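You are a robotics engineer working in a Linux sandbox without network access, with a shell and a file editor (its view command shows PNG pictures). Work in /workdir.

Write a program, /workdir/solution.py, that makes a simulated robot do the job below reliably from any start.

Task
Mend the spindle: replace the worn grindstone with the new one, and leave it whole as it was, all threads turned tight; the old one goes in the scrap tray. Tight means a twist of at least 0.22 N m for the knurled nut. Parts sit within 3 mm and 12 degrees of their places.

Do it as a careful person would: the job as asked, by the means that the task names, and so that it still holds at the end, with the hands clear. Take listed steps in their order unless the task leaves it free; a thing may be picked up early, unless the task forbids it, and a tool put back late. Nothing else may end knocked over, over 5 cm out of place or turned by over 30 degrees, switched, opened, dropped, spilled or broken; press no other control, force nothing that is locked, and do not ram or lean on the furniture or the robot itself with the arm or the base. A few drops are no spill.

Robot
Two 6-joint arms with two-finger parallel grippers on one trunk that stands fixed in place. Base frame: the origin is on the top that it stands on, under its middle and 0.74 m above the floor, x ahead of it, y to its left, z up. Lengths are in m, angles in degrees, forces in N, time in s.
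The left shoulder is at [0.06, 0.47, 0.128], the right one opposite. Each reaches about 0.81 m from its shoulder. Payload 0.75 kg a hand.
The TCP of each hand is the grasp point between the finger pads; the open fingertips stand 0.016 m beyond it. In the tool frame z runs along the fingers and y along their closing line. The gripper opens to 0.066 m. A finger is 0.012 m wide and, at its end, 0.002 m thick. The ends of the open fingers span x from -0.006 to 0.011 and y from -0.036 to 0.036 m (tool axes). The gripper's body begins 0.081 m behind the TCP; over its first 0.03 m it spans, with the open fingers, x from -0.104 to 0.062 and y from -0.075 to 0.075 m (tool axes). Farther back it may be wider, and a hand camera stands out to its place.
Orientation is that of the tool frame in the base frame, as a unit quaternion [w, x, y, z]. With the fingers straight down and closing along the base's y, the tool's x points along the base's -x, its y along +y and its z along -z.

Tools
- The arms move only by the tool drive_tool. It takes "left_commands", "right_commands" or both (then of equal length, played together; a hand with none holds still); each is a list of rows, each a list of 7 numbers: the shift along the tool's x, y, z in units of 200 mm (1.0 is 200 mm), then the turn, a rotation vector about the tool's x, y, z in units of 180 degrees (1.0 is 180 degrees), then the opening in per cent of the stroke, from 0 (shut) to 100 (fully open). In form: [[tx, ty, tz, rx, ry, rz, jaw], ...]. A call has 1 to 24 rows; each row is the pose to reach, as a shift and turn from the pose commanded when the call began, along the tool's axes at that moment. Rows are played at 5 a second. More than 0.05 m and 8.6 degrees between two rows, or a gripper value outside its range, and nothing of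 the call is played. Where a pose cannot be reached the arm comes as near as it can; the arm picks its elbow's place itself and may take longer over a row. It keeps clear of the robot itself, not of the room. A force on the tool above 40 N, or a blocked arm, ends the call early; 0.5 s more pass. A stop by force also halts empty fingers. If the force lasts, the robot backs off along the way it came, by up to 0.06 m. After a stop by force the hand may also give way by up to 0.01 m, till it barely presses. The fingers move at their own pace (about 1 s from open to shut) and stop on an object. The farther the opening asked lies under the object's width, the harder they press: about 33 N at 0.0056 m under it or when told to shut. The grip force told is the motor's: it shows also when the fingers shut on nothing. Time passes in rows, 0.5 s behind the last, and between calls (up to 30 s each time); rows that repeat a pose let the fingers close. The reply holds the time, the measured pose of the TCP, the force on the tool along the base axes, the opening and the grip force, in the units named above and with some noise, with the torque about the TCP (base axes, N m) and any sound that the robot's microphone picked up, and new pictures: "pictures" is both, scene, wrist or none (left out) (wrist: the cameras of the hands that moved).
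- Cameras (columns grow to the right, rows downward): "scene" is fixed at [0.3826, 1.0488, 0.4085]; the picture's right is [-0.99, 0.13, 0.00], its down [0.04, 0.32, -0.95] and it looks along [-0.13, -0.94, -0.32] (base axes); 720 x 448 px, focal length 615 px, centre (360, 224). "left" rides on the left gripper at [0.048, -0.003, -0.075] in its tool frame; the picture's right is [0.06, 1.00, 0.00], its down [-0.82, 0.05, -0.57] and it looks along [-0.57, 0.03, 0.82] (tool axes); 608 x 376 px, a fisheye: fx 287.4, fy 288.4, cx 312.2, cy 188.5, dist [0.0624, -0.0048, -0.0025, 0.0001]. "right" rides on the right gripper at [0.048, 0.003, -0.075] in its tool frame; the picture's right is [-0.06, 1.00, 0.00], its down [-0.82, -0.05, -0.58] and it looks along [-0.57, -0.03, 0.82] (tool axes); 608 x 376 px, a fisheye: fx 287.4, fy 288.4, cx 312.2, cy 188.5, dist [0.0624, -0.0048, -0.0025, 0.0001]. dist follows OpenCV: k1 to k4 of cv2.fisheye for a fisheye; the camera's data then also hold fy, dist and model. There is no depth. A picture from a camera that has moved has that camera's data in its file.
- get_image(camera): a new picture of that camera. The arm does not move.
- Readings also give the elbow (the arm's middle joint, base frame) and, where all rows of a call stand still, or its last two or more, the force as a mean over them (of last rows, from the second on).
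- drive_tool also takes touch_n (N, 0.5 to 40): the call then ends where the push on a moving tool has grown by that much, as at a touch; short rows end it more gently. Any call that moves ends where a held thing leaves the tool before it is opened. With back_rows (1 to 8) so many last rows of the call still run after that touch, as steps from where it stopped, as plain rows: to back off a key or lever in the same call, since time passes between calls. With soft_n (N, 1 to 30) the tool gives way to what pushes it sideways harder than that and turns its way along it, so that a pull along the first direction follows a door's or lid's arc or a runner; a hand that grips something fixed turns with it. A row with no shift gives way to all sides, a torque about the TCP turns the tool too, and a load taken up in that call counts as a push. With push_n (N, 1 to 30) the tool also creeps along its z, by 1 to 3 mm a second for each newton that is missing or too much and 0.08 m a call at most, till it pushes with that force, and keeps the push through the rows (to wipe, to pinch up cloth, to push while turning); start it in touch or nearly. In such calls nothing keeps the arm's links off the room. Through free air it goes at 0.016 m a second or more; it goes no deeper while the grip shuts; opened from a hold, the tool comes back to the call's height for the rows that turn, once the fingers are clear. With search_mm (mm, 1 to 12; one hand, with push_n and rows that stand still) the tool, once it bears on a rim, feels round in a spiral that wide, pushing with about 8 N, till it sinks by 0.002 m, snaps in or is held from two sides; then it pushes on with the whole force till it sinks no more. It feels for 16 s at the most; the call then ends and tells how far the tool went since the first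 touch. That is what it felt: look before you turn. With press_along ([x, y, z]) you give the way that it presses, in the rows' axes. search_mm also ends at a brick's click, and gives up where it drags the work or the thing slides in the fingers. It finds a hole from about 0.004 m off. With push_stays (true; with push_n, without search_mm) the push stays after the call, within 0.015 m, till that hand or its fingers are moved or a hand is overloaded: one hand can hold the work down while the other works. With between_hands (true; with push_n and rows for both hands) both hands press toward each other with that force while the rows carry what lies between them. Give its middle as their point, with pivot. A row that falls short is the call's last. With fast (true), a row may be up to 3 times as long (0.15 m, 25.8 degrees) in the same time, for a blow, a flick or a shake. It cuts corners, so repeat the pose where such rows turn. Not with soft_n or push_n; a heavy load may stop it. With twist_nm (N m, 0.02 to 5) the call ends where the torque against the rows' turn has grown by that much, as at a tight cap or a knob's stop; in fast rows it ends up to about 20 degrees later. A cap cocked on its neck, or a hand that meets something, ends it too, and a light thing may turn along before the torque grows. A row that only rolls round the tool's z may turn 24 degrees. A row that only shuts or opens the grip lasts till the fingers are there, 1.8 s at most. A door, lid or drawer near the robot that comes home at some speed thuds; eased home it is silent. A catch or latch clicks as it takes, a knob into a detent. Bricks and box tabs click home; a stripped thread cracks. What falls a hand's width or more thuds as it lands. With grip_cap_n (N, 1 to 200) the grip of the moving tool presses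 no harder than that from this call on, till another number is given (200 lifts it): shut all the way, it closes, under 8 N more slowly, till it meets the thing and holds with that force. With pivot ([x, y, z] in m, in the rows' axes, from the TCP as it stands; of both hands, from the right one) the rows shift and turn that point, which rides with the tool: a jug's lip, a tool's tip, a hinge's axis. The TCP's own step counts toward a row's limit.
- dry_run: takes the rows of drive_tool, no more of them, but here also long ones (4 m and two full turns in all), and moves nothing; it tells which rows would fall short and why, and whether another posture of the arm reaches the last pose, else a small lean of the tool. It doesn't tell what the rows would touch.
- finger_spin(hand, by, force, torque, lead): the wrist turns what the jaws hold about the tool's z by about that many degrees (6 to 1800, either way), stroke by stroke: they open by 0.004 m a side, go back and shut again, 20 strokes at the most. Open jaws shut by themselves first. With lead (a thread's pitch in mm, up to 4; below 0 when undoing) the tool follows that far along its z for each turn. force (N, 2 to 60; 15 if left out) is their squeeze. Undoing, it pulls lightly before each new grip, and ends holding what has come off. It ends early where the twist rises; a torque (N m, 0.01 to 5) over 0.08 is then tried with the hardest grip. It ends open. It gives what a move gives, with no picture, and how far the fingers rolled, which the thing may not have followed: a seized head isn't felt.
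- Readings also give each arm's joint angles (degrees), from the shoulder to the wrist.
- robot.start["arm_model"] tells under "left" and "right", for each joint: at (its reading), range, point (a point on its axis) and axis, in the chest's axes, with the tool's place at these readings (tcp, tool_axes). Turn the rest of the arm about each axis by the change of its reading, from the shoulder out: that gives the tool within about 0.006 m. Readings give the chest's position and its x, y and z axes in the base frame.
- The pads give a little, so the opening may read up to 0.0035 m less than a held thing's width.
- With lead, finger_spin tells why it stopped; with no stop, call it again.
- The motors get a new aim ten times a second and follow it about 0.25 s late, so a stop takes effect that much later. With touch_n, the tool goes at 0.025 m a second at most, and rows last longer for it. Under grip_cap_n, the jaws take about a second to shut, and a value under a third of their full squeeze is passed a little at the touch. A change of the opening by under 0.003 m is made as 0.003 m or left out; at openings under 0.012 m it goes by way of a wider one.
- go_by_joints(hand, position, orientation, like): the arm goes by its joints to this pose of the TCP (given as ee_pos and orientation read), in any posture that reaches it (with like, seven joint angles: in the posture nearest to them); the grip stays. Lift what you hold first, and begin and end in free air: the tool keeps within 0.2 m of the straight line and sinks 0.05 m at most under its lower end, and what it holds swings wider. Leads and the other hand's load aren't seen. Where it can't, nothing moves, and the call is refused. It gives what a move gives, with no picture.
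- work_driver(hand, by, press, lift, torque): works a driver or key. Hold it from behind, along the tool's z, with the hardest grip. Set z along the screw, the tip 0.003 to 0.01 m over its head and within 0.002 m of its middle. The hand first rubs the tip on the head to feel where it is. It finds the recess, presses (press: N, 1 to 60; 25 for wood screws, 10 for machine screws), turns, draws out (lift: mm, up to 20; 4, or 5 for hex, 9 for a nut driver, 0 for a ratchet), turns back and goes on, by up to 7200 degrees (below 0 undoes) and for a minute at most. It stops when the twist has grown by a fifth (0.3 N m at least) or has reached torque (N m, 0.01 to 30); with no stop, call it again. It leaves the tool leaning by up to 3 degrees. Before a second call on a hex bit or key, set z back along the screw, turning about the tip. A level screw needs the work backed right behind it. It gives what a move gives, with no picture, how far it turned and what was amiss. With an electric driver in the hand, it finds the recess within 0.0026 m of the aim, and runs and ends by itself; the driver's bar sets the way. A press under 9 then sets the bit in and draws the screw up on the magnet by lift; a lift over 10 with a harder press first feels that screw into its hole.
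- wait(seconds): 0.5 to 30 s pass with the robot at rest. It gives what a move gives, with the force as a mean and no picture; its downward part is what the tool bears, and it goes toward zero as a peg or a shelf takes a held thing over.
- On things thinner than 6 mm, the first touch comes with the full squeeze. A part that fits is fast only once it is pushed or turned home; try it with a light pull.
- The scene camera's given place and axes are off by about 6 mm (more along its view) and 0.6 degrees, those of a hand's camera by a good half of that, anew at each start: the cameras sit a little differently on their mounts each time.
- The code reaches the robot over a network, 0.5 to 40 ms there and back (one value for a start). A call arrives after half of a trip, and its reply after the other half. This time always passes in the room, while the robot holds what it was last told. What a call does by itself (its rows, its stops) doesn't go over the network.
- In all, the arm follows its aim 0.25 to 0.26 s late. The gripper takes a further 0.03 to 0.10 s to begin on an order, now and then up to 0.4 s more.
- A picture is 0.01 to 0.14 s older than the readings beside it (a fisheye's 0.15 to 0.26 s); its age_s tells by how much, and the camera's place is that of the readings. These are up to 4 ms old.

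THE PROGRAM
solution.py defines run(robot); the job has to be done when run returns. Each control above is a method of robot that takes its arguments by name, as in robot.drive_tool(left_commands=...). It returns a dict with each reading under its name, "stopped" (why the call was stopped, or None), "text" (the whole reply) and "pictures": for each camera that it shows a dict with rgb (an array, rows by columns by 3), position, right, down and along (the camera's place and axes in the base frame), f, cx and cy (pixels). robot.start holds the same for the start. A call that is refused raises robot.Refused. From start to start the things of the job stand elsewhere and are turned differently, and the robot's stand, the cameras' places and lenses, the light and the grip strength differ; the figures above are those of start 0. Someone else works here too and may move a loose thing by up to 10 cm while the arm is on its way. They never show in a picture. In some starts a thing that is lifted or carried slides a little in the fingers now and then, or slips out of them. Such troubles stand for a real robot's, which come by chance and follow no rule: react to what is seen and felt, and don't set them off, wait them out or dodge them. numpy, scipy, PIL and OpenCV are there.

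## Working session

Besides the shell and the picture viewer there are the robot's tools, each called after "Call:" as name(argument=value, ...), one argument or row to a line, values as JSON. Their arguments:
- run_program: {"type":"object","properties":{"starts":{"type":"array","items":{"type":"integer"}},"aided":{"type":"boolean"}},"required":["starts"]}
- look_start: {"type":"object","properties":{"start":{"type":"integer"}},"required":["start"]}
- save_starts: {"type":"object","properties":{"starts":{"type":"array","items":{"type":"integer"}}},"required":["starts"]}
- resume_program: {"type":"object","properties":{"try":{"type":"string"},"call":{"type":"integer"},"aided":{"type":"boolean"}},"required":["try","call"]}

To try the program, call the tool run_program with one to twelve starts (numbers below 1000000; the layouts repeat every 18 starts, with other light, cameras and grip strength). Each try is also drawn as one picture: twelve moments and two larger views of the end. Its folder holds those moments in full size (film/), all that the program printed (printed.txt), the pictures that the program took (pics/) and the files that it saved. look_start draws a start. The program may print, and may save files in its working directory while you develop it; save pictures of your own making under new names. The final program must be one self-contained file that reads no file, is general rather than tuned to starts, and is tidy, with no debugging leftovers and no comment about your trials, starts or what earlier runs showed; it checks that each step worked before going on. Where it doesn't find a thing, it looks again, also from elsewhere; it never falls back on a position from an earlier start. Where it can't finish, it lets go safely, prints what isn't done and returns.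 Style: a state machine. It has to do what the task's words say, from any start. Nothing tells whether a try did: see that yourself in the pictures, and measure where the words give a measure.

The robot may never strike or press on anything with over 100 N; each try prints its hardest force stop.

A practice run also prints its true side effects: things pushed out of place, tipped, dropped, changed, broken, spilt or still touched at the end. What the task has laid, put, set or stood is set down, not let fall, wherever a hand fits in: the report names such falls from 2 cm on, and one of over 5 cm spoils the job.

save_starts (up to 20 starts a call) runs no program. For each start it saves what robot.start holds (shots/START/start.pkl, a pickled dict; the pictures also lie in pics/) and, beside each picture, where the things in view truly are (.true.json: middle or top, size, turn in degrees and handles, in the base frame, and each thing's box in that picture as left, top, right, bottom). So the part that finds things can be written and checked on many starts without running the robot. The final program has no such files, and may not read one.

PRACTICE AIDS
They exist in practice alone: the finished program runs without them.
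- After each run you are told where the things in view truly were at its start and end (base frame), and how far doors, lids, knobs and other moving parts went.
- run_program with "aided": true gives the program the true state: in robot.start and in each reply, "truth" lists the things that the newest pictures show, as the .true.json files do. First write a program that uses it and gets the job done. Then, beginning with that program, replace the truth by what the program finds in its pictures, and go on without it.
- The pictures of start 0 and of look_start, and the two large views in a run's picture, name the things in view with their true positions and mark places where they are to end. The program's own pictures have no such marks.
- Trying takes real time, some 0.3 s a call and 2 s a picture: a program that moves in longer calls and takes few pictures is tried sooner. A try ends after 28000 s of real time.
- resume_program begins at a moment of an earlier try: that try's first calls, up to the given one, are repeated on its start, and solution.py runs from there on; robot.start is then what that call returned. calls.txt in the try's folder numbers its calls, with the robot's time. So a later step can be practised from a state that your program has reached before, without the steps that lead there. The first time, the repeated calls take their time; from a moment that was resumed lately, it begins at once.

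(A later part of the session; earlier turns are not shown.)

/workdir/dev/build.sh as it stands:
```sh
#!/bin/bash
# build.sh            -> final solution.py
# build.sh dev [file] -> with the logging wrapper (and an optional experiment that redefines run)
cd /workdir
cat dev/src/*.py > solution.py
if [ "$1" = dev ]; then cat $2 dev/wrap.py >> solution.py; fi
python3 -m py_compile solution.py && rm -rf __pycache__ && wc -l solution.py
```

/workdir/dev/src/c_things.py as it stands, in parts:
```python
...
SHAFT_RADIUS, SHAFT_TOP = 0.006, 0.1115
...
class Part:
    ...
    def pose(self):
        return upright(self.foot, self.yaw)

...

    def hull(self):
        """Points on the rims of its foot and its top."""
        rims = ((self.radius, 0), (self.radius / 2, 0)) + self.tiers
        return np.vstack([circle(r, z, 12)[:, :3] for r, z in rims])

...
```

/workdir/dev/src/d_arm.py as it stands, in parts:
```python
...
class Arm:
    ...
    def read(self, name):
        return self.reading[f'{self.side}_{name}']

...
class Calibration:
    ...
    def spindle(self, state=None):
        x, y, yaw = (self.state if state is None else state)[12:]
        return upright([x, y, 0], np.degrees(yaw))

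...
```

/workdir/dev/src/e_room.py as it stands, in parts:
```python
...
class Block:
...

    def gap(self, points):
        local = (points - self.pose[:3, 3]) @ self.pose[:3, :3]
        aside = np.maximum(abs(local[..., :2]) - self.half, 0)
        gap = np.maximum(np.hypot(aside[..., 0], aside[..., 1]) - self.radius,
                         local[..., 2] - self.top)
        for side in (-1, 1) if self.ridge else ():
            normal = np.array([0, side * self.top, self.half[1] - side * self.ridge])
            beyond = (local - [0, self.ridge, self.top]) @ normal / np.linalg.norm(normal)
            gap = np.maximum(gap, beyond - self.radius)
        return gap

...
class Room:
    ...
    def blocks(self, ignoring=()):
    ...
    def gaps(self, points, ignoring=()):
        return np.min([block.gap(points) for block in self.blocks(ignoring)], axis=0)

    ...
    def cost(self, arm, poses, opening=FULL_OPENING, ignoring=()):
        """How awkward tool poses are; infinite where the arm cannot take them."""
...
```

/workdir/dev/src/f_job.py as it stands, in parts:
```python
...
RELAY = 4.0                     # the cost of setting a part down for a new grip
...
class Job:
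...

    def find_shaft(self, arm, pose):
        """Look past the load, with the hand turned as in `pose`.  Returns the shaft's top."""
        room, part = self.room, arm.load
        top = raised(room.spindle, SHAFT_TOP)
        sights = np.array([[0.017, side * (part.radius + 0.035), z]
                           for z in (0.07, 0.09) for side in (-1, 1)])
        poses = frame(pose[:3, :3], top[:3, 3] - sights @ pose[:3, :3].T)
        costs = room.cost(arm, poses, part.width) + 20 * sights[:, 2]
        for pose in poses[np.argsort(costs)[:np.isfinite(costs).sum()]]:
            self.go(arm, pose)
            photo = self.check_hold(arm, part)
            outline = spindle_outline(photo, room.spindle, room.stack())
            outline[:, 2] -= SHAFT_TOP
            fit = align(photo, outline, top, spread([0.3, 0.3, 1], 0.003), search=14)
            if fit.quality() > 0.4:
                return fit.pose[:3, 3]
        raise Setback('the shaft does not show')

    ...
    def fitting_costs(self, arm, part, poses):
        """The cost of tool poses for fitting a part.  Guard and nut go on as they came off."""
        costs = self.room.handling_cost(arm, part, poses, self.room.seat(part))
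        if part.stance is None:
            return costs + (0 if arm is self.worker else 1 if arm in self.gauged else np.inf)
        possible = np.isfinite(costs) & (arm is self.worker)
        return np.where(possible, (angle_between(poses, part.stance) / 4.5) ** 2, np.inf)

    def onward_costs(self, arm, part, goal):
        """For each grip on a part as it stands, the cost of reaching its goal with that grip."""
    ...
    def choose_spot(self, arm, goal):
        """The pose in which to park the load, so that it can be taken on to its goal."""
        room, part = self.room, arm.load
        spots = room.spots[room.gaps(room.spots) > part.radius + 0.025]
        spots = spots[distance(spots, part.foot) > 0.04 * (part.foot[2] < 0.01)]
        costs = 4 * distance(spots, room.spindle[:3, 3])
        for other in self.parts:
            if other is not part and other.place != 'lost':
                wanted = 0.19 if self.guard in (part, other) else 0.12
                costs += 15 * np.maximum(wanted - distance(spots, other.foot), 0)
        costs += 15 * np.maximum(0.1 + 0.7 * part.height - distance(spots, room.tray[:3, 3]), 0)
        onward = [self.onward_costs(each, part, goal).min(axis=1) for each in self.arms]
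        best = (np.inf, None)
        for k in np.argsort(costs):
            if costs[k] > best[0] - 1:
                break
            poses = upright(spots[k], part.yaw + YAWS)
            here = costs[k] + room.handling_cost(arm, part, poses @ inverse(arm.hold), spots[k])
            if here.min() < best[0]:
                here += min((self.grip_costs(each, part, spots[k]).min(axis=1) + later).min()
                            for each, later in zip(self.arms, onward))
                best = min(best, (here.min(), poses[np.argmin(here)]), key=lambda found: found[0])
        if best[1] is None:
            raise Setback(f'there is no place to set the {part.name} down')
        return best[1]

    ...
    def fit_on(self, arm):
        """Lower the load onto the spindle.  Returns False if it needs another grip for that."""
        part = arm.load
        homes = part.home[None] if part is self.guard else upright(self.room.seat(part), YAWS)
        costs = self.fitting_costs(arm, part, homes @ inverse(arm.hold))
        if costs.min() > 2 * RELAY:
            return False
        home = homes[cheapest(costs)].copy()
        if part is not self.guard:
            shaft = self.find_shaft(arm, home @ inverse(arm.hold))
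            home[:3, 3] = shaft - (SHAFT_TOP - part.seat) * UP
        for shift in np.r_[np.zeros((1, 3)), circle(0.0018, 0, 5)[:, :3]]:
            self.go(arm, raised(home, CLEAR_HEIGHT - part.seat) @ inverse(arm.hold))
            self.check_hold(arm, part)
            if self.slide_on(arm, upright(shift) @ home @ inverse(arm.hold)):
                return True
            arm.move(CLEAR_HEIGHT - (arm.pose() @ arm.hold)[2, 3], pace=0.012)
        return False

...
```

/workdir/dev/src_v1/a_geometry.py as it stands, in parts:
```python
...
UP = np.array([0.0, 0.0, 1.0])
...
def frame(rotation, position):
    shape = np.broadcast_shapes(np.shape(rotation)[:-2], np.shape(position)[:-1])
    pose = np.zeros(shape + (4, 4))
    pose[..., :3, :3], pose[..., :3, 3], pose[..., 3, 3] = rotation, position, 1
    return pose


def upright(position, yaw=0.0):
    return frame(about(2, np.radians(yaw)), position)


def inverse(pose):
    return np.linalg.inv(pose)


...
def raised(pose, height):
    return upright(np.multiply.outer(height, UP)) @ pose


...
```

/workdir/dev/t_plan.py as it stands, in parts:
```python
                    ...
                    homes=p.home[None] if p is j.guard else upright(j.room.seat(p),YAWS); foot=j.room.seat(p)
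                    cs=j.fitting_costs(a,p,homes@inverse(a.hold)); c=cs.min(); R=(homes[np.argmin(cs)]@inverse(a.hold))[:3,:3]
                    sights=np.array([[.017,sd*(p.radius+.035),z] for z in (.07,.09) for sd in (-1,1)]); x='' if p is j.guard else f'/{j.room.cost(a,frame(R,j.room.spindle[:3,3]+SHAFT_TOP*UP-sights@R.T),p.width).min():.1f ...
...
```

```bash
cd /workdir; cat > dev/ed.py <<'E'
import glob
def sub(key, old, new, count=1):
    path=glob.glob(f'/workdir/dev/src/{key}_*.py')[0] if len(key)==1 else f'/workdir/dev/{key}'
    s=open(path).read(); assert old in s, (path, old[:70]); open(path,'w').write(s.replace(old,new,count))
def between(key, a, b, new):
    path=glob.glob(f'/workdir/dev/src/{key}_*.py')[0]
    s=open(path).read(); i=s.index(a); j=s.index(b,i); open(path,'w').write(s[:i]+new+s[j:])
E
cd dev; python3 - <<'E'
from ed import *
between('e','    def gap(self, points):','    def hull(self','''    def gap(self, x, y, z):
        (cos, sin, _), (x0, y0, _) = self.pose[:3, 0].tolist(), self.pose[:3, 3].tolist()
        x, y = x - x0, y - y0
        wide, deep = x, y
        if any(self.half):
            x, y = cos * x + sin * y, cos * y - sin * x
            wide, deep = np.maximum(abs(x) - self.half[0], 0), np.maximum(abs(y) - self.half[1], 0)
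        gap = np.maximum(np.sqrt(wide * wide + deep * deep) - self.radius, z - self.top)
        for side in (-1, 1) if self.ridge else ():
            run, rise = self.half[1] - side * self.ridge, self.top
            beyond = (side * rise * (y - self.ridge) + run * (z - rise)) / np.hypot(run, rise)
            gap = np.maximum(gap, beyond - self.radius)
        return gap

''')
sub('e',"        return np.min([block.gap(points) for block in self.blocks(ignoring)], axis=0)","""        x, y, z = np.moveaxis(points, -1, 0).astype(np.float32, order='C')
        return np.min([block.gap(x, y, z) for block in self.blocks(ignoring)], axis=0)""")
sub('f','''        onward = [self.onward_costs(each, part, goal).min(axis=1) for each in self.arms]
        best = (np.inf, None)
        for k in np.argsort(costs):
            if costs[k] > best[0] - 1:
                break
''','''        onward = {each: self.onward_costs(each, part, goal).min(axis=1) for each in self.arms}
        onward = {each: later for each, later in onward.items() if np.isfinite(later).any()}
        best, unavoidable = (np.inf, None), min(map(min, onward.values()), default=np.inf) + 1
        for k in np.argsort(costs):
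            if costs[k] + unavoidable >= best[0]:
                break
''')
sub('f',"for each, later in zip(self.arms, onward))","for each, later in onward.items())")
between('f','    def find_shaft(self','        for pose in poses[np.argsort','''    def shaft_looks(self, arm, poses):
        """Tool poses, turned like these, that show the shaft beside the load; and their costs."""
        part = arm.load
        sights = np.array([[0.017, side * (part.radius + 0.035), z]
                           for z in (0.07, 0.09) for side in (-1, 1)])
        looks = frame(poses[..., None, :3, :3], self.room.spindle[:3, 3] + SHAFT_TOP * UP)
        looks = looks @ upright(-sights)
        return looks, self.room.cost(arm, looks, part.width) + 20 * (sights[:, 2] - 0.07)

    def find_shaft(self, arm, pose):
        """Look past the load, with the hand turned as in `pose`.  Returns the shaft's top."""
        room, part = self.room, arm.load
        top = raised(room.spindle, SHAFT_TOP)
        poses, costs = self.shaft_looks(arm, pose)
''')
sub('f','''        costs = self.fitting_costs(arm, part, homes @ inverse(arm.hold))
        if costs.min() > 2 * RELAY:
''','''        costs = self.fitting_costs(arm, part, homes @ inverse(arm.hold))
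        if part is not self.guard:
            costs += self.shaft_looks(arm, homes @ inverse(arm.hold))[1].min(axis=-1) / 2
        if costs.min() > 2 * RELAY:
''')
sub('t_plan.py',"c=cs.min(); R=","cs=cs+(0 if p is j.guard else j.shaft_looks(a,homes@inverse(a.hold))[1].min(-1)/2); c=cs.min(); R=")
E
python3 t_plan.py; cd ..; dev/build.sh dev
```

```text
 0 h1.6 stroke 160..440/0 G:l-60/-0>(0.20,0.36) N:l80/-0>(0.36,0.26) F:l-60/-0>(0.36,0.46) wor:l-60/5[0.1/2.4] new:l50/5[1.3/0.0] fla:l-30/-0[2.4/0.0] nut:l20/-0[0.1/0.2] gua:l-80/-0[0.0] 1.0s
 1 h1.8 stroke 150..430/0 G:l-70/-0>(0.38,0.18) N:l70/-0>(0.18,0.32) F:l-70/-0>(0.26,0.42) wor:l-70/5[0.1/2.5] new:l-160/5[1.3/0.0] fla:l-20/-0[2.4/0.0] nut:l-30/-0[0.1/0.2] gua:l-40/-0[0.0] 1.1s
 2 h1.6 stroke 160..440/0 G:l-60/-0>(0.44,0.20) N:l80/-0>(0.18,0.30) F:l-60/-0>(0.30,0.34) wor:l-60/5[0.1/2.4] new:l20/5[1.3/0.0] fla:l-0/-0[2.4/0.0] nut:l-60/-0[0.1/0.2] gua:l-40/-0[0.0] 0.8s
 3 h1.6 stroke -70..40/20 G:r-10/15>(0.28,-0.14) N:r40/20>(0.28,0.06) F:r-10/15>(0.28,-0.34) wor:r10/15[0.5/2.4] new:l-60/15[2.8/0.1] fla:r20/15[3.1/0.1] nut:r-40/20[0.0/0.0] gua:r50/15[0.0] 6.4s
 4 h1.8 stroke -60..90/10 G:l-10/10>(0.34,0.10) N:l90/10>(0.20,-0.04) F:l-10/10>(0.30,0.30) wor:l-0/10>(0.28,-0.08)r20/-0[0.0/2.4] new:l-30/10[1.5/0.0] fla:l-30/10[2.6/0.0] nut:l-20/10[0.1/0.2] gua:l-110/10[0.0] 2.0s
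 5 h1.6 stroke 160..440/0 G:l-60/-0>(0.44,0.18) N:l80/-0>(0.26,0.04) F:l-60/-0>(0.20,0.30) wor:l-60/5[0.1/2.4] new:l-20/20[1.7/0.0] fla:l-130/-0[2.4/0.0] nut:l-50/-0[0.1/0.2] gua:l-40/-0[0.0] 0.9s
 6 h1.8 stroke -60..90/10 G:l-10/10>(0.34,0.10) N:l90/10>(0.20,-0.04) F:l-10/10>(0.10,0.24) wor:l-0/10>(0.28,-0.08)r20/-0[0.0/2.4] new:l-30/10[1.5/0.0] fla:l-0/10[2.6/0.0] nut:l-20/10[0.1/0.2] gua:l-110/10[0.0] 4.1s
 7 h1.6 stroke 160..440/0 G:l-60/-0>(0.20,0.36) N:l80/-0>(0.36,0.26) F:l-60/-0>(0.52,0.28) wor:l-60/5[0.1/2.4] new:l40/25[2.2/0.0] fla:l-0/-0[2.4/0.0] nut:l20/-0[0.1/0.2] gua:l-80/-0[0.0] 1.0s
 8 h1.6 stroke 160..440/0 G:l-60/-0>(0.20,0.36) N:l80/-0>(0.36,0.26) F:l-60/-0>(0.48,0.24) wor:l-60/5[0.1/2.4] new:l20/20[1.9/0.0] fla:l-30/-0[2.4/0.0] nut:l20/-0[0.1/0.2] gua:l-80/-0[0.0] 0.8s
 9 h1.8 stroke -60..90/10 G:l-10/10>(0.34,0.10) N:l90/10>(0.14,0.24) F:l-10/10>(0.20,-0.04) wor:l-50/40[5.7/2.8] new:l-40/10[1.5/0.0] fla:l-20/10[2.6/0.0] nut:l50/10[0.1/0.2] gua:l-110/10[0.0] 1.5s
10 h1.6 stroke 160..440/0 G:l-60/-0>(0.20,0.36) N:l80/-0>(0.38,0.22) F:l-60/-0>(0.36,0.46) wor:l-60/5[0.1/2.4] new:l30/20[1.7/0.0] fla:l-30/-0[2.4/0.0] nut:l40/-0[0.1/0.2] gua:l-80/-0[0.0] 1.1s
11 h1.6 stroke 150..430/0 G:l-50/5>(0.10,0.28) N:l70/-0>(0.30,0.16) F:l-50/5>(0.28,0.26) wor:l-50/5[0.1/2.4] new:r-20/40[7.2/1.2] fla:l-120/5[2.4/0.0] nut:l50/-0[0.1/0.2] gua:l10/5[0.0] 0.8s
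12 h1.6 stroke 160..440/0 G:l-60/-0>(0.20,0.36) N:l80/-0>(0.36,0.26) F:l-60/-0>(0.24,0.02) wor:l-60/5[0.1/2.4] new:l-10/20[1.7/0.0] fla:l-110/-0[2.4/0.0] nut:l60/-0[0.1/0.2] gua:l-80/-0[0.0] 0.7s
13 h1.4 stroke -90..80/10 G:r-10/5>(0.20,-0.24) N:r80/10>(0.32,-0.04) F:r-10/5>(0.42,-0.12) wor:r10/10[0.2/2.4] new:l-0/10[2.8/0.1] fla:r50/5[2.7/0.1] nut:r30/10[0.1/0.1] gua:r60/5[0.0] 1.7s
14 h1.6 stroke 160..440/0 G:l-60/-0>(0.20,0.36) N:l80/-0>(0.38,0.22) F:l-60/-0>(0.20,0.04) wor:l-60/5[0.1/2.4] new:l40/30[2.4/0.0] fla:l-120/-0[2.4/0.0] nut:l40/-0[0.1/0.2] gua:l-80/-0[0.0] 0.7s
15 h1.8 stroke -60..90/10 G:l-10/10>(0.34,0.10) N:l90/10>(0.20,0.24) F:l-10/10>(0.20,-0.04) wor:l-50/40[5.7/2.8] new:l-10/10[1.5/0.0] fla:l-20/10[2.6/0.0] nut:l50/10[0.1/0.2] gua:l-110/10[0.0] 0.8s
16 h1.6 stroke 160..440/0 G:l-60/-0>(0.20,0.36) N:l80/-0>(0.36,0.26) F:l-60/-0>(0.20,0.04) wor:l-60/5[0.1/2.4] new:l20/30[2.6/0.0] fla:l-120/-0[2.4/0.0] nut:l60/-0[0.1/0.2] gua:l-80/-0[0.0] 0.8s
17 h1.1 stroke -80..200/0 G:r60/-0>(0.42,-0.18) N:r-160/-0>(0.44,-0.48) F:r60/-0>(0.54,-0.42) wor:r60/5[0.7/2.4] new:l20/25[3.3/0.1] fla:r-20/-0[2.4/0.0] nut:r-40/-0[0.1/0.2] gua:r40/-0[0.0] 5.3s
1839 solution.py
```

Call:
run_program(
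  starts=[18],
  aided=true,
)

```text
start 18: the program ran to its end; ended at 567 s after 497 calls; force stops 0; side effects: none; picture: runs/026_start18/film.png
truly, at the start (base frame, m): new grindstone middle [0.165, 0.057, 0.013], turned 56.0 degrees; clamp flange middle [0.247, 0.177, 0.093], turned -135.0 degrees; wheel guard middle [0.248, 0.177, 0.08], turned -135.0 degrees; worn grindstone middle [0.247, 0.177, 0.074], turned -135.0 degrees; scrap tray top [0.453, 0.396, 0.004], turned -135.0 degrees; scrap tray middle [0.453, 0.396, 0.011], turned -135.0 degrees; leaflet middle [0.398, 0.029, 0.133], turned -136.0 degrees
truly, at the end (base frame, m): new grindstone middle [0.247, 0.177, 0.074], turned -14.0 degrees; clamp flange middle [0.247, 0.177, 0.093], turned -164.0 degrees; wheel guard middle [0.248, 0.177, 0.08], turned -136.0 degrees; worn grindstone middle [0.456, 0.398, 0.017], turned -95.0 degrees; scrap tray top [0.453, 0.396, 0.004], turned -135.0 degrees; scrap tray middle [0.453, 0.396, 0.011], turned -135.0 degrees
calls 497 t 566.7 real 872 from 10:15:43 cpu 52
```

Call:
run_program(
  starts=[22],
  aided=true,
)

```text
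start 22: the program ran to its end; ended at 672 s after 527 calls; force stops 0; side effects: none; picture: runs/027_start22/film.png
truly, at the start (base frame, m): new grindstone middle [0.169, 0.275, 0.013], turned -93.0 degrees; clamp flange middle [0.15, 0.1, 0.093], turned 90.0 degrees; wheel guard middle [0.15, 0.1, 0.08], turned 90.0 degrees; worn grindstone middle [0.15, 0.1, 0.074], turned 90.0 degrees; scrap tray top [0.16, -0.2, 0.004], turned 90.0 degrees; scrap tray middle [0.16, -0.2, 0.011], turned 90.0 degrees
truly, at the end (base frame, m): new grindstone middle [0.15, 0.1, 0.074], turned -83.0 degrees; clamp flange middle [0.392, 0.243, 0.007], turned -11.0 degrees; knurled nut middle [0.274, 0.242, 0.007], turned 66.0 degrees; wheel guard middle [0.336, 0.062, 0.068], turned 150.0 degrees; worn grindstone middle [0.156, -0.2, 0.017], turned 51.0 degrees; scrap tray top [0.16, -0.2, 0.004], turned 90.0 degrees; scrap tray middle [0.16, -0.2, 0.011], turned 90.0 degrees
18 Trouble while trying to find the spindle, the tray and the new stone: the guard was not seen
406 Trouble while trying to fit the flange: the flange keeps getting away
430 Trouble while trying to fit the flange: the flange keeps getting away
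454 Trouble while trying to fit the flange: the flange keeps getting away
478 Trouble while trying to fit the flange: the flange keeps getting away
502 Trouble while trying to fit the flange: the flange keeps getting away
526 Trouble while trying to fit the flange: the flange keeps getting away
526 Not done: fit the flange; start the nut on its thread; run the nut down; tighten the nut; fit the guard; check that all is in place
calls 527 t 672.1 real 1034 from 10:31:12 cpu 87
```

```bash
cd /workdir; grep -v -e fit_part runs/026_start18/out.txt | cut -c1-200
```

```text
   0    0.0 survey 
   1    1.4  travel . left (380.0,370.0,320.0) y-15/l-0 = None miss (0.7,0.2,-1.2)
   3    3.4  travel . left (270.0,250.0,320.0) y-20/l-0 = None miss (-1.9,-0.6,-2.2)
   5    5.1  travel . left (150.0,200.0,320.0) y-15/l18 = None miss (0.1,3.5,0.5)
   7    7.5  travel . left (200.0,300.0,320.0) y-70/l12 = None miss (0.9,-4.7,1.2)
   9   10.7  travel . left (300.0,420.0,325.0) y-0/l-0 = None miss (-1.3,2.3,0.1)
  10   12.4  travel . right (380.0,-370.0,320.0) y15/l-0 = None miss (-1.4,1.2,-1.5)
  12   14.4  travel . right (270.0,-250.0,320.0) y20/l-0 = None miss (2.6,0.9,-2.2)
  14   16.2  travel . right (150.0,-200.0,320.0) y15/l18 = None miss (-2.4,-3.4,1.7)
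  16   18.5  travel . right (200.0,-300.0,320.0) y70/l12 = None miss (1.4,2.3,0.2)
  17   18.5 gauge 
  17   18.5  look_at right (247.9,176.3,62.0) 25 -110
  18   36.2   travel . right (220.7,21.9,302.9) y80/l-20 = None miss (0.9,-0.4,-3.9)
  19   36.2  = . 
  19   36.2  learn . right . (247.9,176.3,12.0) = True 
  19   36.2  learn . left . (252.1,178.9,12.0) = False 
  19   36.2  learn . left . (252.1,178.9,12.0) = True 
  19   36.2  learn . left . (252.1,178.9,12.0) = True 
  19   36.2  learn . left . (252.1,178.9,12.0) = True 
  19   36.2  learn . right . (252.1,178.9,12.0) = False 
  19   36.2  learn . right . (252.1,178.9,12.0) = False 
  19   36.2  learn . right . (252.1,178.9,12.0) = False 
  19   36.2  learn . right . (252.1,178.9,12.0) = False 
  19   36.2  look_at left (252.1,178.9,62.0) 30 110
  20   42.2   travel . right (300.0,-420.0,325.0) y-0/l-0 = None miss (0.7,0.5,5.0)
  21   45.0   travel . left (204.1,261.9,288.8) y-60/l-10 = None miss (-0.6,-1.2,-0.6)
  22   45.0  = . 
  22   45.0  learn . left . (252.1,178.9,12.0) = True 
  22   45.0  look_at left (252.6,177.5,62.0) 12 110
  24   47.9   travel . left (248.3,189.3,307.9) y-70/l10 = None miss (3.0,1.3,0.1)
  25   47.9  = . 
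  25   47.9  learn . left . (252.6,177.5,12.0) = True 
  25   47.9  choose_stroke  = None left gauged ['right', 'left'] stroke (np.int64(150), np.int64(430)) lean 0  spindle (252.5,177.6,0.0)@-135 err(4.5,0.6,0.0) tilt 0 yaw -135.0 tray (457.7,399.3,0.0)@
  25   47.9 guard_off 
  25   47.9  take guard table
  25   47.9   choose_grip guard table = (left, -50, 0) 
  25   47.9   take_hold left guard -50 0
  26   60.3    travel . left (254.1,175.7,209.0) y-50/l-0 = None miss (2.2,-0.3,-1.0)
  27   60.3    track . guard = True (253.4,176.7,12.3) err(5.4,-0.3,0.3) tilt 0 yaw -135.0
  30   63.2    settle left (255.0,174.8,169.3) y-50/l-0 = None miss (-0.0,0.3,0.2) 0.1deg
  31   63.2    track . guard = True (253.4,176.7,12.5) err(5.4,-0.3,0.5) tilt 0 yaw -135.0
  36   67.0    lower left (255.0,174.8,150.5) y-50/l-0 5 = False miss (0.2,0.1,0.5) F [0.5, -0.9, 3.1]
  38   68.4    check_hold left guard = . hold (1.9,0.3,136.5) w 0.025 err(5.5,-0.4,1.7) tilt 0 yaw -135.0
  38   68.4   = True w 0.025 hold (1.9,0.3,136.5)
  39   71.3   ** stopped: None heard: pop
  39   71.3  = left 
  39   71.3  park left spindle
  39   71.3   choose_spot left spindle = (200.0,360.0,0.0)@-165 
  41   75.2   travel . left (200.3,357.6,164.5) y-80/l0 = None miss (0.8,-1.7,2.4)
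  42   75.2   check_hold left guard = . hold (1.7,0.2,136.9) w 0.025 err(5.3,0.9,1.0) tilt 1 yaw -165.0
  42   75.2   set_down left (200.0,360.0,0.0)@-165
  51   82.0    lower left (200.4,357.7,118.8) y-80/l0 5 = True miss (-0.1,-1.6,18.5) F [-1.4, 1.2, 7.8]
  53   84.4   let_go left table = None 
  53   84.4 nut_off 
  53   84.4  unscrew 
  53   84.4   take_hold left nut 150 0
  54   88.8    travel . left (250.3,178.9,176.0) y150/l-0 = None miss (1.9,-0.6,-0.6)
  55   88.8    track . nut = True (252.7,177.6,100.4) err(5.7,0.6,0.4) tilt 0 yaw -135.0
  61   94.1    settle left (250.6,178.8,136.4) y150/l-0 = None miss (0.0,-0.5,2.2) 0.1deg
  62   94.1    track . nut = True (251.8,177.1,100.7) err(4.8,0.1,0.7) tilt 0 yaw -135.0
  67   97.9    lower left (249.6,178.3,120.7) y150/l-0 5 = False miss (-0.1,0.2,-0.4) F [1.2, -1.8, 2.3]
  69   99.2    check_hold left nut = . hold (1.8,-0.0,18.6) w 0.0323 err(4.3,0.9,1.3) tilt 0 yaw -135.0
  69   99.2   = True w 0.0323 hold (1.8,-0.0,18.6)
  72  101.5    track . nut = True (251.4,177.8,101.6) err(4.4,0.8,1.6) tilt 0 yaw -135.0
  77  108.5   turn_nut 150 430 = False foot (251.4,177.8,102.9) T 0.02 F [-0.5, 1.4, -0.8] w 0.0323 err(4.4,0.8,1.9) tilt 0 yaw 145.0
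  81  114.1    track . nut = True (252.0,178.1,103.1) err(5.0,1.1,2.1) tilt 0 yaw 145.0
  86  121.4   turn_nut 150 430 = False foot (252.0,178.1,104.5) T 0.09 F [1.0, -1.0, 6.6] w 0.0328 err(5.0,1.1,1.5) tilt 0 yaw 62.0
  90  127.0    track . nut = True (251.8,177.7,104.4) err(4.8,0.7,1.4) tilt 0 yaw 62.0
  94  133.5   turn_nut 150 430 = False foot (251.8,177.7,105.8) T 0.03 F [3.7, -4.9, 2.3] w 0.0332 err(4.8,0.7,1.8) tilt 0 yaw -18.0
  98  139.1    track . nut = True (251.6,177.9,105.6) err(4.6,0.9,1.6) tilt 0 yaw -18.0
 101  145.1   turn_nut 150 430 = False foot (251.6,177.9,107.0) T 0.07 F [4.9, -5.7, 1.2] w 0.0323 err(4.6,0.9,2.0) tilt 0 yaw -97.0
 105  150.6    track . nut = True (251.7,177.7,107.3) err(4.7,0.7,2.3) tilt 0 yaw -96.0
 109  157.0   turn_nut 150 430 = False foot (251.7,177.7,108.7) T 0.06 F [2.0, -2.4, 0.8] w 0.0321 err(4.7,0.7,1.7) tilt 0 yaw 175.0
 111  158.6   comes_up left 12 = False F [0.2, -10.8, 0.8, -13.6, 1.4]
 115  164.2    track . nut = True (251.7,177.6,108.5) err(4.7,0.6,1.5) tilt 0 yaw 176.0
 119  170.5   turn_nut 150 430 = False foot (251.7,177.6,109.8) T 0.06 F [1.6, -2.0, 4.1] w 0.033 err(4.7,0.6,1.8) tilt 0 yaw 94.0
 122  172.7   comes_up left 12 = False F [0.2, 4.1, -4.1, -12.8, 3.6]
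 126  178.2    track . nut = True (251.6,177.7,109.6) err(4.6,0.7,1.6) tilt 0 yaw 95.0
 129  184.0   turn_nut 150 430 = False foot (251.6,177.7,111.0) T 0.09 F [3.7, -5.5, -0.2] w 0.033 err(4.6,0.7,2.0) tilt 0 yaw 14.0
 131  185.4   comes_up left 12 = False F [0.6, -1.1, -0.2, -18.7, -1.8]
 135  191.0    track . nut = True (251.4,178.1,111.7) err(4.4,1.1,2.7) tilt 0 yaw 15.0
 140  198.2   turn_nut 150 430 = False foot (251.4,178.1,113.1) T 0.00 F [3.1, -3.4, 7.0] w 0.0321 err(4.4,2.1,3.1) tilt 1 yaw -66.0
 143  200.4   comes_up left 12 = True F [0.0, 7.0, -4.6, -4.5, -5.4]
 144  201.5  take nut table
 144  201.5  = left 
 144  201.5  park left spindle
 144  201.5   choose_spot left spindle = (380.0,260.0,0.0)@50 
 145  204.3   travel . left (381.6,262.0,49.1) y50/l0 = None miss (1.9,0.5,4.2)
 146  204.3   check_hold left nut = . hold (3.2,0.1,20.9) w 0.0321 err(5.5,0.8,2.4) tilt 1 yaw -85.0
 146  204.3   set_down left (380.0,260.0,0.0)@50
 155  211.0    lower left (382.1,262.4,2.9) y50/l0 5 = True miss (0.2,-0.3,20.5) F [1.2, -1.6, 5.0]
 157  213.5   let_go left table = None 
 157  213.5 flange_off 
 157  213.5  take flange table
 157  213.5   choose_grip flange table = (left, -50, 0) 
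 157  213.5   take_hold left flange -50 0
 159  218.6    travel . left (254.1,175.7,162.0) y-50/l-0 = None miss (0.4,0.4,0.4)
 160  218.6    track . flange = True (252.7,177.2,88.0) err(5.7,0.2,2.0) tilt 0 yaw -135.0
 163  221.6    settle left (254.3,175.3,124.0) y-50/l-0 = None miss (-0.2,0.1,0.6) 0.2deg
 164  221.6    track . flange = True (252.7,177.2,88.4) err(5.7,0.2,2.4) tilt 0 yaw -135.0
 168  224.7    lower left (254.3,175.2,111.4) y-50/l-0 5 = False miss (-0.4,0.2,-0.5) F [0.4, -1.1, 1.9]
 170  225.8    check_hold left flange = . hold (1.6,-0.1,21.1) w 0.026 err(5.3,0.8,3.3) tilt 0 yaw -135.0
 170  225.8   = True w 0.026 hold (1.6,-0.1,21.1)
 171  227.6  = left 
 171  227.6  park left spindle
 171  227.6   choose_spot left spindle = (360.0,460.0,0.0)@-40 
 173  232.5   travel . left (360.0,459.3,49.2) y-40/l-3 = None miss (2.0,-0.7,5.1)
 174  232.5   check_hold left flange = . hold (1.8,0.1,21.9) w 0.026 err(5.4,1.4,4.3) tilt 5 yaw -124.0
 174  232.5   set_down left (360.0,460.0,0.0)@-40
 183  239.3    lower left (360.0,459.0,4.0) y-40/l-3 5 = True miss (0.3,0.4,20.2) F [0.4, 1.3, 6.1]
 185  241.8   let_go left table = None 
 185  241.8 worn_out 
 185  241.8  bring worn stone tray
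 185  241.8   take worn stone tray
 185  241.8    choose_grip worn stone tray = (left, -50, 5) 
 185  241.8    take_hold left worn stone -50 5
 187  246.5     travel . left (254.5,175.2,148.2) y-50/l5 = None miss (0.3,1.1,0.3)
 188  246.5     track . worn stone = True (252.7,176.7,63.4) err(5.7,-0.3,2.4) tilt 0 yaw -135.0
 191  249.2     settle left (254.7,174.3,110.6) y-50/l5 = None miss (0.3,0.1,0.8) 0.1deg
 192  249.2     track . worn stone = True (253.0,177.1,62.9) err(6.0,0.1,1.9) tilt 0 yaw -135.0
 198  253.8     lower left (255.0,174.7,86.0) y-50/l5 5 = False miss (-0.9,0.4,1.0) F [0.2, 0.4, 1.7]
 200  255.4     check_hold left worn stone = . hold (-0.1,-0.1,23.4) w 0.0571 err(6.0,-0.3,2.6) tilt 0 yaw -135.0
 200  255.4    = True w 0.0571 hold (-0.1,-0.1,23.4)
 201  257.6   = left 
 201  257.6   lay_in_tray left
 201  257.6    look_at left (457.7,399.3,0.0)
 203  260.4     travel . left (361.1,281.1,218.4) y-50/l10 = None miss (-1.3,0.5,8.4)
 204  260.4     check_hold left worn stone = . hold (-0.2,0.3,23.5) w 0.0571 err(4.9,1.3,4.5) tilt 3 yaw -135.0
 204  260.4    = . 
 205  263.4    travel . left (462.6,398.5,55.4) y-10/l5 = None miss (1.0,0.0,-3.3)
 206  263.4    check_hold left worn stone = . hold (0.1,0.4,23.3) w 0.0571 err(5.3,1.4,3.9) tilt 1 yaw -95.0
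 206  263.4    shows_tray . (460.7,399.3,0.0)@48 = True 
 206  263.4    set_down left (460.7,399.3,4.0)@-10
 214  269.5     lower left (462.9,398.4,9.2) y-10/l5 5 = True miss (0.6,-0.1,20.9) F [-2.2, 1.0, 8.6]
 214  269.5   = True 
 214  269.5  = left 
 216  272.1  let_go left tray = None 
 216  272.1  check_tray 
 216  272.1   look_at None (461.5,399.2,6.9)
 218  274.6    travel . left (485.1,395.0,189.7) y-10/l20 = None miss (-0.1,-0.4,5.2)
 219  274.6   = . 
 219  274.6   spot . worn stone (461.5,399.2,6.9) 0.12 = True (461.7,399.4,5.4) err(5.7,1.4,1.4) tilt 0 yaw -95.0
 219  274.6 new_in 
 219  274.6  bring new stone spindle
 219  274.6   take new stone spindle
 219  274.6    choose_grip new stone spindle = (left, -20, 15) 
 219  274.6    take_hold left new stone -20 15
 221  280.4     travel . left (152.4,69.2,87.1) y-20/l15 = None miss (0.9,0.6,-0.8)
 222  280.4     spot . new stone (148.4,70.7,0.0) 0.12 = True (171.8,56.4,1.5) err(6.8,-0.6,1.5) tilt 0 yaw 56.0
 222  280.4    = False w 0.0659 hold (0.1,0.4,23.3)
 222  280.4    choose_grip new stone spindle = (left, -10, 5) 
 222  280.4    take_hold left new stone -10 5
 223  282.0     travel . left (174.8,55.9,88.7) y-10/l5 = None miss (0.2,1.8,-9.8)
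 224  282.0     spot . new stone (171.8,56.4,1.5) 0.12 = True (171.2,56.5,1.9) err(6.2,-0.5,1.9) tilt 0 yaw 56.0
 230  287.1     settle left (174.3,56.0,49.1) y-10/l5 = None miss (-0.3,0.8,0.5) 0.1deg
 231  287.1     spot . new stone (171.2,56.5,1.9) 0.03 = True (171.4,57.2,0.2) err(6.4,0.2,0.2) tilt 0 yaw 56.0
 239  292.9     lower left (174.5,56.7,23.4) y-10/l5 5 = False miss (-0.3,0.6,-1.3) F [-2.2, 6.2, -0.6]
 241  294.6     check_hold left new stone = . hold (0.6,0.4,20.5) w 0.0573 err(6.6,-0.3,2.0) tilt 0 yaw 56.0
 241  294.6    = True w 0.0573 hold (0.6,0.4,20.5)
 242  295.9   = left 
 242  295.9   fit_on left
 242  295.9    find_shaft left (252.5,175.1,81.3) y-80/l5
 243  298.7     travel . left (193.1,143.7,179.4) y-80/l5 = None miss (-0.4,-4.3,6.4)
 244  298.7     check_hold left new stone = . hold (0.9,0.3,20.5) w 0.0573 err(5.7,-1.3,2.4) tilt 1 yaw -14.0
 244  298.7    = (253.0,177.3,114.3) off (0.5,-0.3,2.8)
 245  300.5    travel . left (253.0,174.6,157.6) y-80/l5 = None miss (-1.6,4.2,2.0)
 246  300.5    check_hold left new stone = . hold (0.8,0.1,20.6) w 0.0573 err(5.3,-0.6,2.2) tilt 1 yaw -14.0
 246  300.5    slide_on left (253.2,174.7,84.2) y-80/l5
 249  303.1     settle left (253.2,174.7,139.7) y-80/l5 = None miss (-0.3,0.3,-0.2) 0.3deg
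 267  316.1     lower left (253.2,174.7,72.2) y-80/l5 5 = True miss (0.1,-1.2,10.7) F [5.6, -13.5, 9.0]
 267  316.1    = True 
 267  316.1   = True 
 267  316.1  = left 
 269  318.8  let_go left spindle = None 
 270  318.8  track . new stone = True (252.7,176.1,64.4) err(5.7,-0.9,3.4) tilt 0 yaw -14.0
 270  318.8 flange_on 
 270  318.8  bring flange spindle
 270  318.8   take flange spindle
 270  318.8    choose_grip flange spindle = (left, -10, 0) 
 270  318.8    take_hold left flange -10 0
 272  323.4     travel . left (362.8,460.0,78.2) y-10/l-0 = None miss (2.0,-2.9,5.3)
 273  323.4     spot . flange (360.3,460.5,2.2) 0.12 = True (359.6,460.4,1.0) err(5.6,1.4,1.0) tilt 0 yaw -124.0
 276  326.8     settle left (362.0,460.0,37.0) y-10/l-0 = None miss (0.4,-0.2,1.6) 0.3deg
 277  326.8     spot . flange (359.6,460.4,1.0) 0.03 = True (359.7,460.1,0.3) err(5.7,1.1,0.3) tilt 0 yaw -124.0
 281  329.9     lower left (362.1,459.7,23.3) y-10/l-0 5 = False miss (-1.4,0.3,-0.5) F [-0.6, -0.8, 3.3]
 283  331.0     check_hold left flange = . hold (1.6,0.4,20.7) w 0.0258 err(5.2,1.1,2.0) tilt 0 yaw -124.0
 283  331.0    = True w 0.0258 hold (1.6,0.4,20.7)
 284  332.6   = left 
 284  332.6   fit_on left
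 284  332.6    find_shaft left (252.4,176.9,106.8) y-50/l-3
 286  336.3     travel . left (302.5,203.0,182.7) y-50/l-3 = None miss (-1.1,-0.4,0.2)
 287  336.3     check_hold left flange = . hold (1.8,0.1,20.5) w 0.0258 err(5.4,1.3,4.3) tilt 4 yaw -164.0
 287  336.3    = (252.4,177.7,114.7) off (-0.1,0.1,3.2)
 288  338.0    travel . left (252.7,177.2,158.2) y-50/l-3 = None miss (1.0,-0.0,-2.4)
 289  338.0    check_hold left flange = . hold (1.6,-0.2,21.1) w 0.0258 err(5.3,0.6,3.6) tilt 3 yaw -164.0
 289  338.0    slide_on left (252.7,177.5,110.4) y-50/l-3
 292  340.8     settle left (252.7,177.5,140.9) y-50/l-3 = None miss (0.1,-0.5,2.5) 0.2deg
 302  348.0     lower left (252.7,177.5,98.4) y-50/l-3 5 = True miss (0.4,-0.4,11.6) F [1.6, -3.6, 8.8]
 302  348.0    = True 
 302  348.0   = True 
 302  348.0  = left 
 304  350.5  let_go left spindle = None 
 305  350.5  track . flange = True (252.2,177.5,90.4) err(5.2,0.5,4.4) tilt 0 yaw -164.0
 305  350.5 nut_on 
 305  350.5  bring nut spindle
 305  350.5   take nut spindle
 305  350.5    choose_grip nut spindle = (left, 50, 0) 
 305  350.5    take_hold left nut 50 0
 307  355.6     travel . left (381.9,261.6,78.5) y50/l-0 = None miss (2.4,-0.7,4.4)
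 308  355.6     spot . nut (380.3,259.7,2.5) 0.12 = True (380.5,260.1,1.3) err(6.5,1.1,1.3) tilt 0 yaw -85.0
 320  366.6     settle left (382.1,262.1,37.3) y50/l-0 = None miss (0.1,-0.3,2.0) 0.5deg
 321  366.6     spot . nut (380.5,260.1,1.3) 0.03 = True (380.3,259.7,1.8) err(6.3,0.7,1.8) tilt 0 yaw -85.0
 326  370.4     lower left (381.9,261.6,21.8) y50/l-0 5 = False miss (0.2,-0.7,-0.2) F [1.5, -0.7, 2.9]
 328  371.5     check_hold left nut = . hold (2.8,0.2,18.8) w 0.0321 err(5.4,0.4,2.6) tilt 0 yaw -85.0
 328  371.5    = True w 0.0321 hold (2.8,0.2,18.8)
 329  373.0   = left 
 329  373.0   fit_on left
 329  373.0    find_shaft left (253.6,180.2,118.8) y70/l0
 330  375.1     travel . left (306.7,175.9,181.7) y70/l0 = None miss (0.6,0.1,-1.4)
 331  375.1     check_hold left nut = . hold (2.6,-0.1,19.0) w 0.0321 err(5.6,1.5,2.3) tilt 0 yaw -66.0
 331  375.1    = (253.1,177.4,113.7) off (0.6,-0.2,2.2)
 332  376.8    travel . left (253.9,179.9,155.7) y70/l0 = None miss (1.0,-0.3,1.4)
 333  376.8    check_hold left nut = . hold (2.4,0.0,19.2) w 0.0321 err(5.2,1.4,1.9) tilt 0 yaw -65.0
 333  376.8    slide_on left (253.9,179.6,121.5) y70/l0
 336  379.4     settle left (253.9,179.6,138.0) y70/l0 = None miss (0.1,0.3,0.1) 0.1deg
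 339  381.5     lower left (253.9,179.6,119.5) y70/l0 5 = True miss (-0.3,0.2,12.1) F [1.2, 0.0, 6.9]
 339  381.5    = True 
 339  381.5   = True 
 339  381.5  = left 
 343  386.4  comes_up left 10 = False F [6.9, 1.2, 6.2, -17.6, 7.2]
 343  386.4 nut_down 
 347  391.4   track . nut = True (252.7,178.2,111.4) err(5.7,1.2,2.4) tilt 0 yaw 95.0
 351  398.2  turn_nut 430 150 = False foot (252.7,178.2,110.1) T -0.03 F [4.0, -7.9, 0.3] w 0.033 err(5.7,1.2,2.1) tilt 0 yaw 174.0
 355  403.8   track . nut = True (252.7,178.1,110.1) err(5.7,1.1,2.1) tilt 0 yaw 174.0
 359  410.1  turn_nut 430 150 = False foot (252.7,178.1,108.7) T -0.05 F [1.0, -2.3, 8.6] w 0.0323 err(5.7,1.1,1.7) tilt 0 yaw -105.0
 363  415.7   track . nut = True (252.5,178.4,108.8) err(5.5,1.4,1.8) tilt 0 yaw -105.0
 369  423.8  turn_nut 430 150 = False foot (252.5,178.4,107.4) T -0.00 F [-0.6, -0.9, 4.3] w 0.0328 err(5.5,1.4,2.4) tilt 0 yaw -22.0
 373  429.4   track . nut = True (252.7,178.1,107.3) err(5.7,1.1,2.3) tilt 0 yaw -23.0
 379  437.2  turn_nut 430 150 = False foot (252.7,178.1,105.9) T -0.07 F [3.8, -9.1, 3.8] w 0.0332 err(5.7,1.1,1.9) tilt 0 yaw 58.0
 383  442.9   track . nut = True (252.7,178.2,105.9) err(5.7,1.2,1.9) tilt 0 yaw 57.0
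 388  450.1  turn_nut 430 150 = False foot (252.7,178.2,104.5) T -0.05 F [2.8, -3.9, 1.3] w 0.0321 err(5.7,1.2,1.5) tilt 0 yaw 136.0
 392  455.6   track . nut = True (252.8,178.2,104.6) err(5.8,1.2,1.6) tilt 0 yaw 136.0
 395  461.8  turn_nut 430 150 = False foot (252.8,178.2,103.3) T -0.04 F [7.5, -8.2, -0.2] w 0.0321 err(5.8,1.2,2.3) tilt 0 yaw -135.0
 399  467.4   track . nut = True (253.1,178.3,103.1) err(6.1,1.3,2.1) tilt 0 yaw -135.0
 405  479.2  turn_nut 430 150 = False foot (253.1,178.3,101.7) T -0.11 F [0.0, -3.0, 7.0] w 0.0323 err(6.1,1.3,1.7) tilt 0 yaw -46.0
 409  484.8   track . nut = True (253.3,178.6,102.0) err(6.3,1.6,2.0) tilt 0 yaw -46.0
 412  488.3   ** stopped: stopped in row 3 (left hand): the torque grew by the amount asked; the commanded pose is now the measured one heard: None
 412  488.3  turn_nut 430 150 = True foot (253.3,178.6,102.0) T 0.27 F [0.8, -1.2, 1.8] w 0.0321 err(6.3,1.6,2.0) tilt 0 yaw -54.0
 412  488.3 = State.NUT_TIGHT 
 412  488.3 nut_tight 
 415  490.3  track . nut = True (253.0,178.1,101.7) err(6.0,1.1,1.7) tilt 0 yaw -53.0
 424  498.5 guard_on 
 424  498.5  bring guard spindle
 424  498.5   take guard spindle
 424  498.5    face_guard 
 424  498.5     look_at None (200.0,357.6,50.5) 32 -254.7
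 426  503.1      travel . left (185.2,441.4,214.1) y100/l40 = None miss (-8.1,-2.5,-2.5)
 427  503.1     = . 
 427  503.1     spot . guard (200.0,357.6,0.5) 0.12 = True (197.5,359.9,-4.3) err(3.5,1.9,-4.3) tilt 0 yaw -164.0
 427  503.1     look_at None (197.5,359.9,45.7) 32 -209.7
 429  509.4      travel . left (136.3,395.2,216.0) y-30/l-10 = None miss (-2.9,-16.7,7.7)
 430  509.4     = . 
 430  509.4     spot . guard (197.5,359.9,-4.3) 0.12 = True (200.5,358.5,-1.2) err(6.5,0.5,-1.2) tilt 0 yaw -164.0
 430  509.4    choose_grip guard spindle = (left, -80, 0) 
 430  509.4    take_hold left guard -80 0
 431  512.1     travel . left (201.0,356.0,195.8) y-80/l-0 = None miss (3.3,9.3,-2.8)
 432  512.1     spot . guard (200.5,358.5,-1.2) 0.12 = True (198.5,358.6,-1.4) err(4.5,0.6,-1.4) tilt 0 yaw -164.0
 435  515.4     settle left (198.9,356.2,155.6) y-80/l-0 = None miss (-0.2,0.2,0.1) 0.3deg
 436  515.4     spot . guard (198.5,358.6,-1.4) 0.03 = True (199.3,358.2,-1.0) err(5.3,0.2,-1.0) tilt 0 yaw -164.0
 441  519.5     lower left (199.7,355.7,137.0) y-80/l-0 5 = False miss (0.4,0.6,-0.3) F [0.9, -1.3, 2.6]
 443  520.8     check_hold left guard = . hold (1.9,0.3,135.8) w 0.025 err(6.1,0.3,0.6) tilt 1 yaw -164.0
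 443  520.8    = True w 0.025 hold (1.9,0.3,135.8)
 444  522.4   = left 
 444  522.4   fit_on left
 446  526.1    travel . left (254.7,174.8,272.0) y-53/l0 = None miss (7.9,-0.1,-1.6)
 447  526.1    check_hold left guard = . hold (1.4,0.2,135.8) w 0.025 err(5.9,0.5,1.6) tilt 0 yaw -138.0
 447  526.1    slide_on left (254.5,175.2,149.5) y-53/l0
 450  528.4     settle left (254.5,175.2,257.0) y-53/l0 = None miss (-0.0,0.1,0.2) 0.3deg
 479  549.4     lower left (254.5,175.2,137.5) y-53/l0 5 = True miss (1.1,-0.8,12.9) F [1.2, -2.8, 9.6]
 487  555.4      ** stopped: None heard: snap
 488  556.1     press left (254.5,175.2,149.5) y-53/l0 35 = True miss (-0.2,-0.3,-0.4) F [13.0, 13.7, 17.3, 15.9, 20.4, 21.1, 24.3, 0.5]
 488  556.1    = True 
 488  556.1   = True 
 488  556.1  = left 
 490  558.8  let_go left spindle = None 
 491  558.8  track . guard = True (253.3,176.7,15.7) err(5.3,-0.3,3.7) tilt 0 yaw -136.0
 491  558.8 check 
 491  558.8  face_guard 
 491  558.8   look_at None (253.3,176.7,65.7) 32 -225.1
 493  561.6    travel . left (207.9,230.8,236.0) y-50/l-10 = None miss (-1.1,1.0,1.4)
 494  561.6   = . 
 494  561.6   spot . guard (253.3,176.7,15.7) 0.12 = True (253.2,176.9,13.3) err(5.2,-0.1,1.3) tilt 0 yaw -136.0
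 494  561.6   look_at None (253.2,176.9,63.3) 32 -180.1
 495  563.8    travel . left (186.8,201.1,233.7) y-20/l-10 = None miss (0.1,-1.9,-0.5)
 496  563.8   = . 
 496  563.8   spot . guard (253.2,176.9,13.3) 0.12 = True (254.0,176.6,13.3) err(6.0,-0.4,1.3) tilt 0 yaw -136.0
 496  563.8 leave 
 496  563.8  recover 
 497  566.7  travel . left (300.0,420.0,325.0) y-0/l-0 = None miss (-5.9,1.9,-4.8)
```

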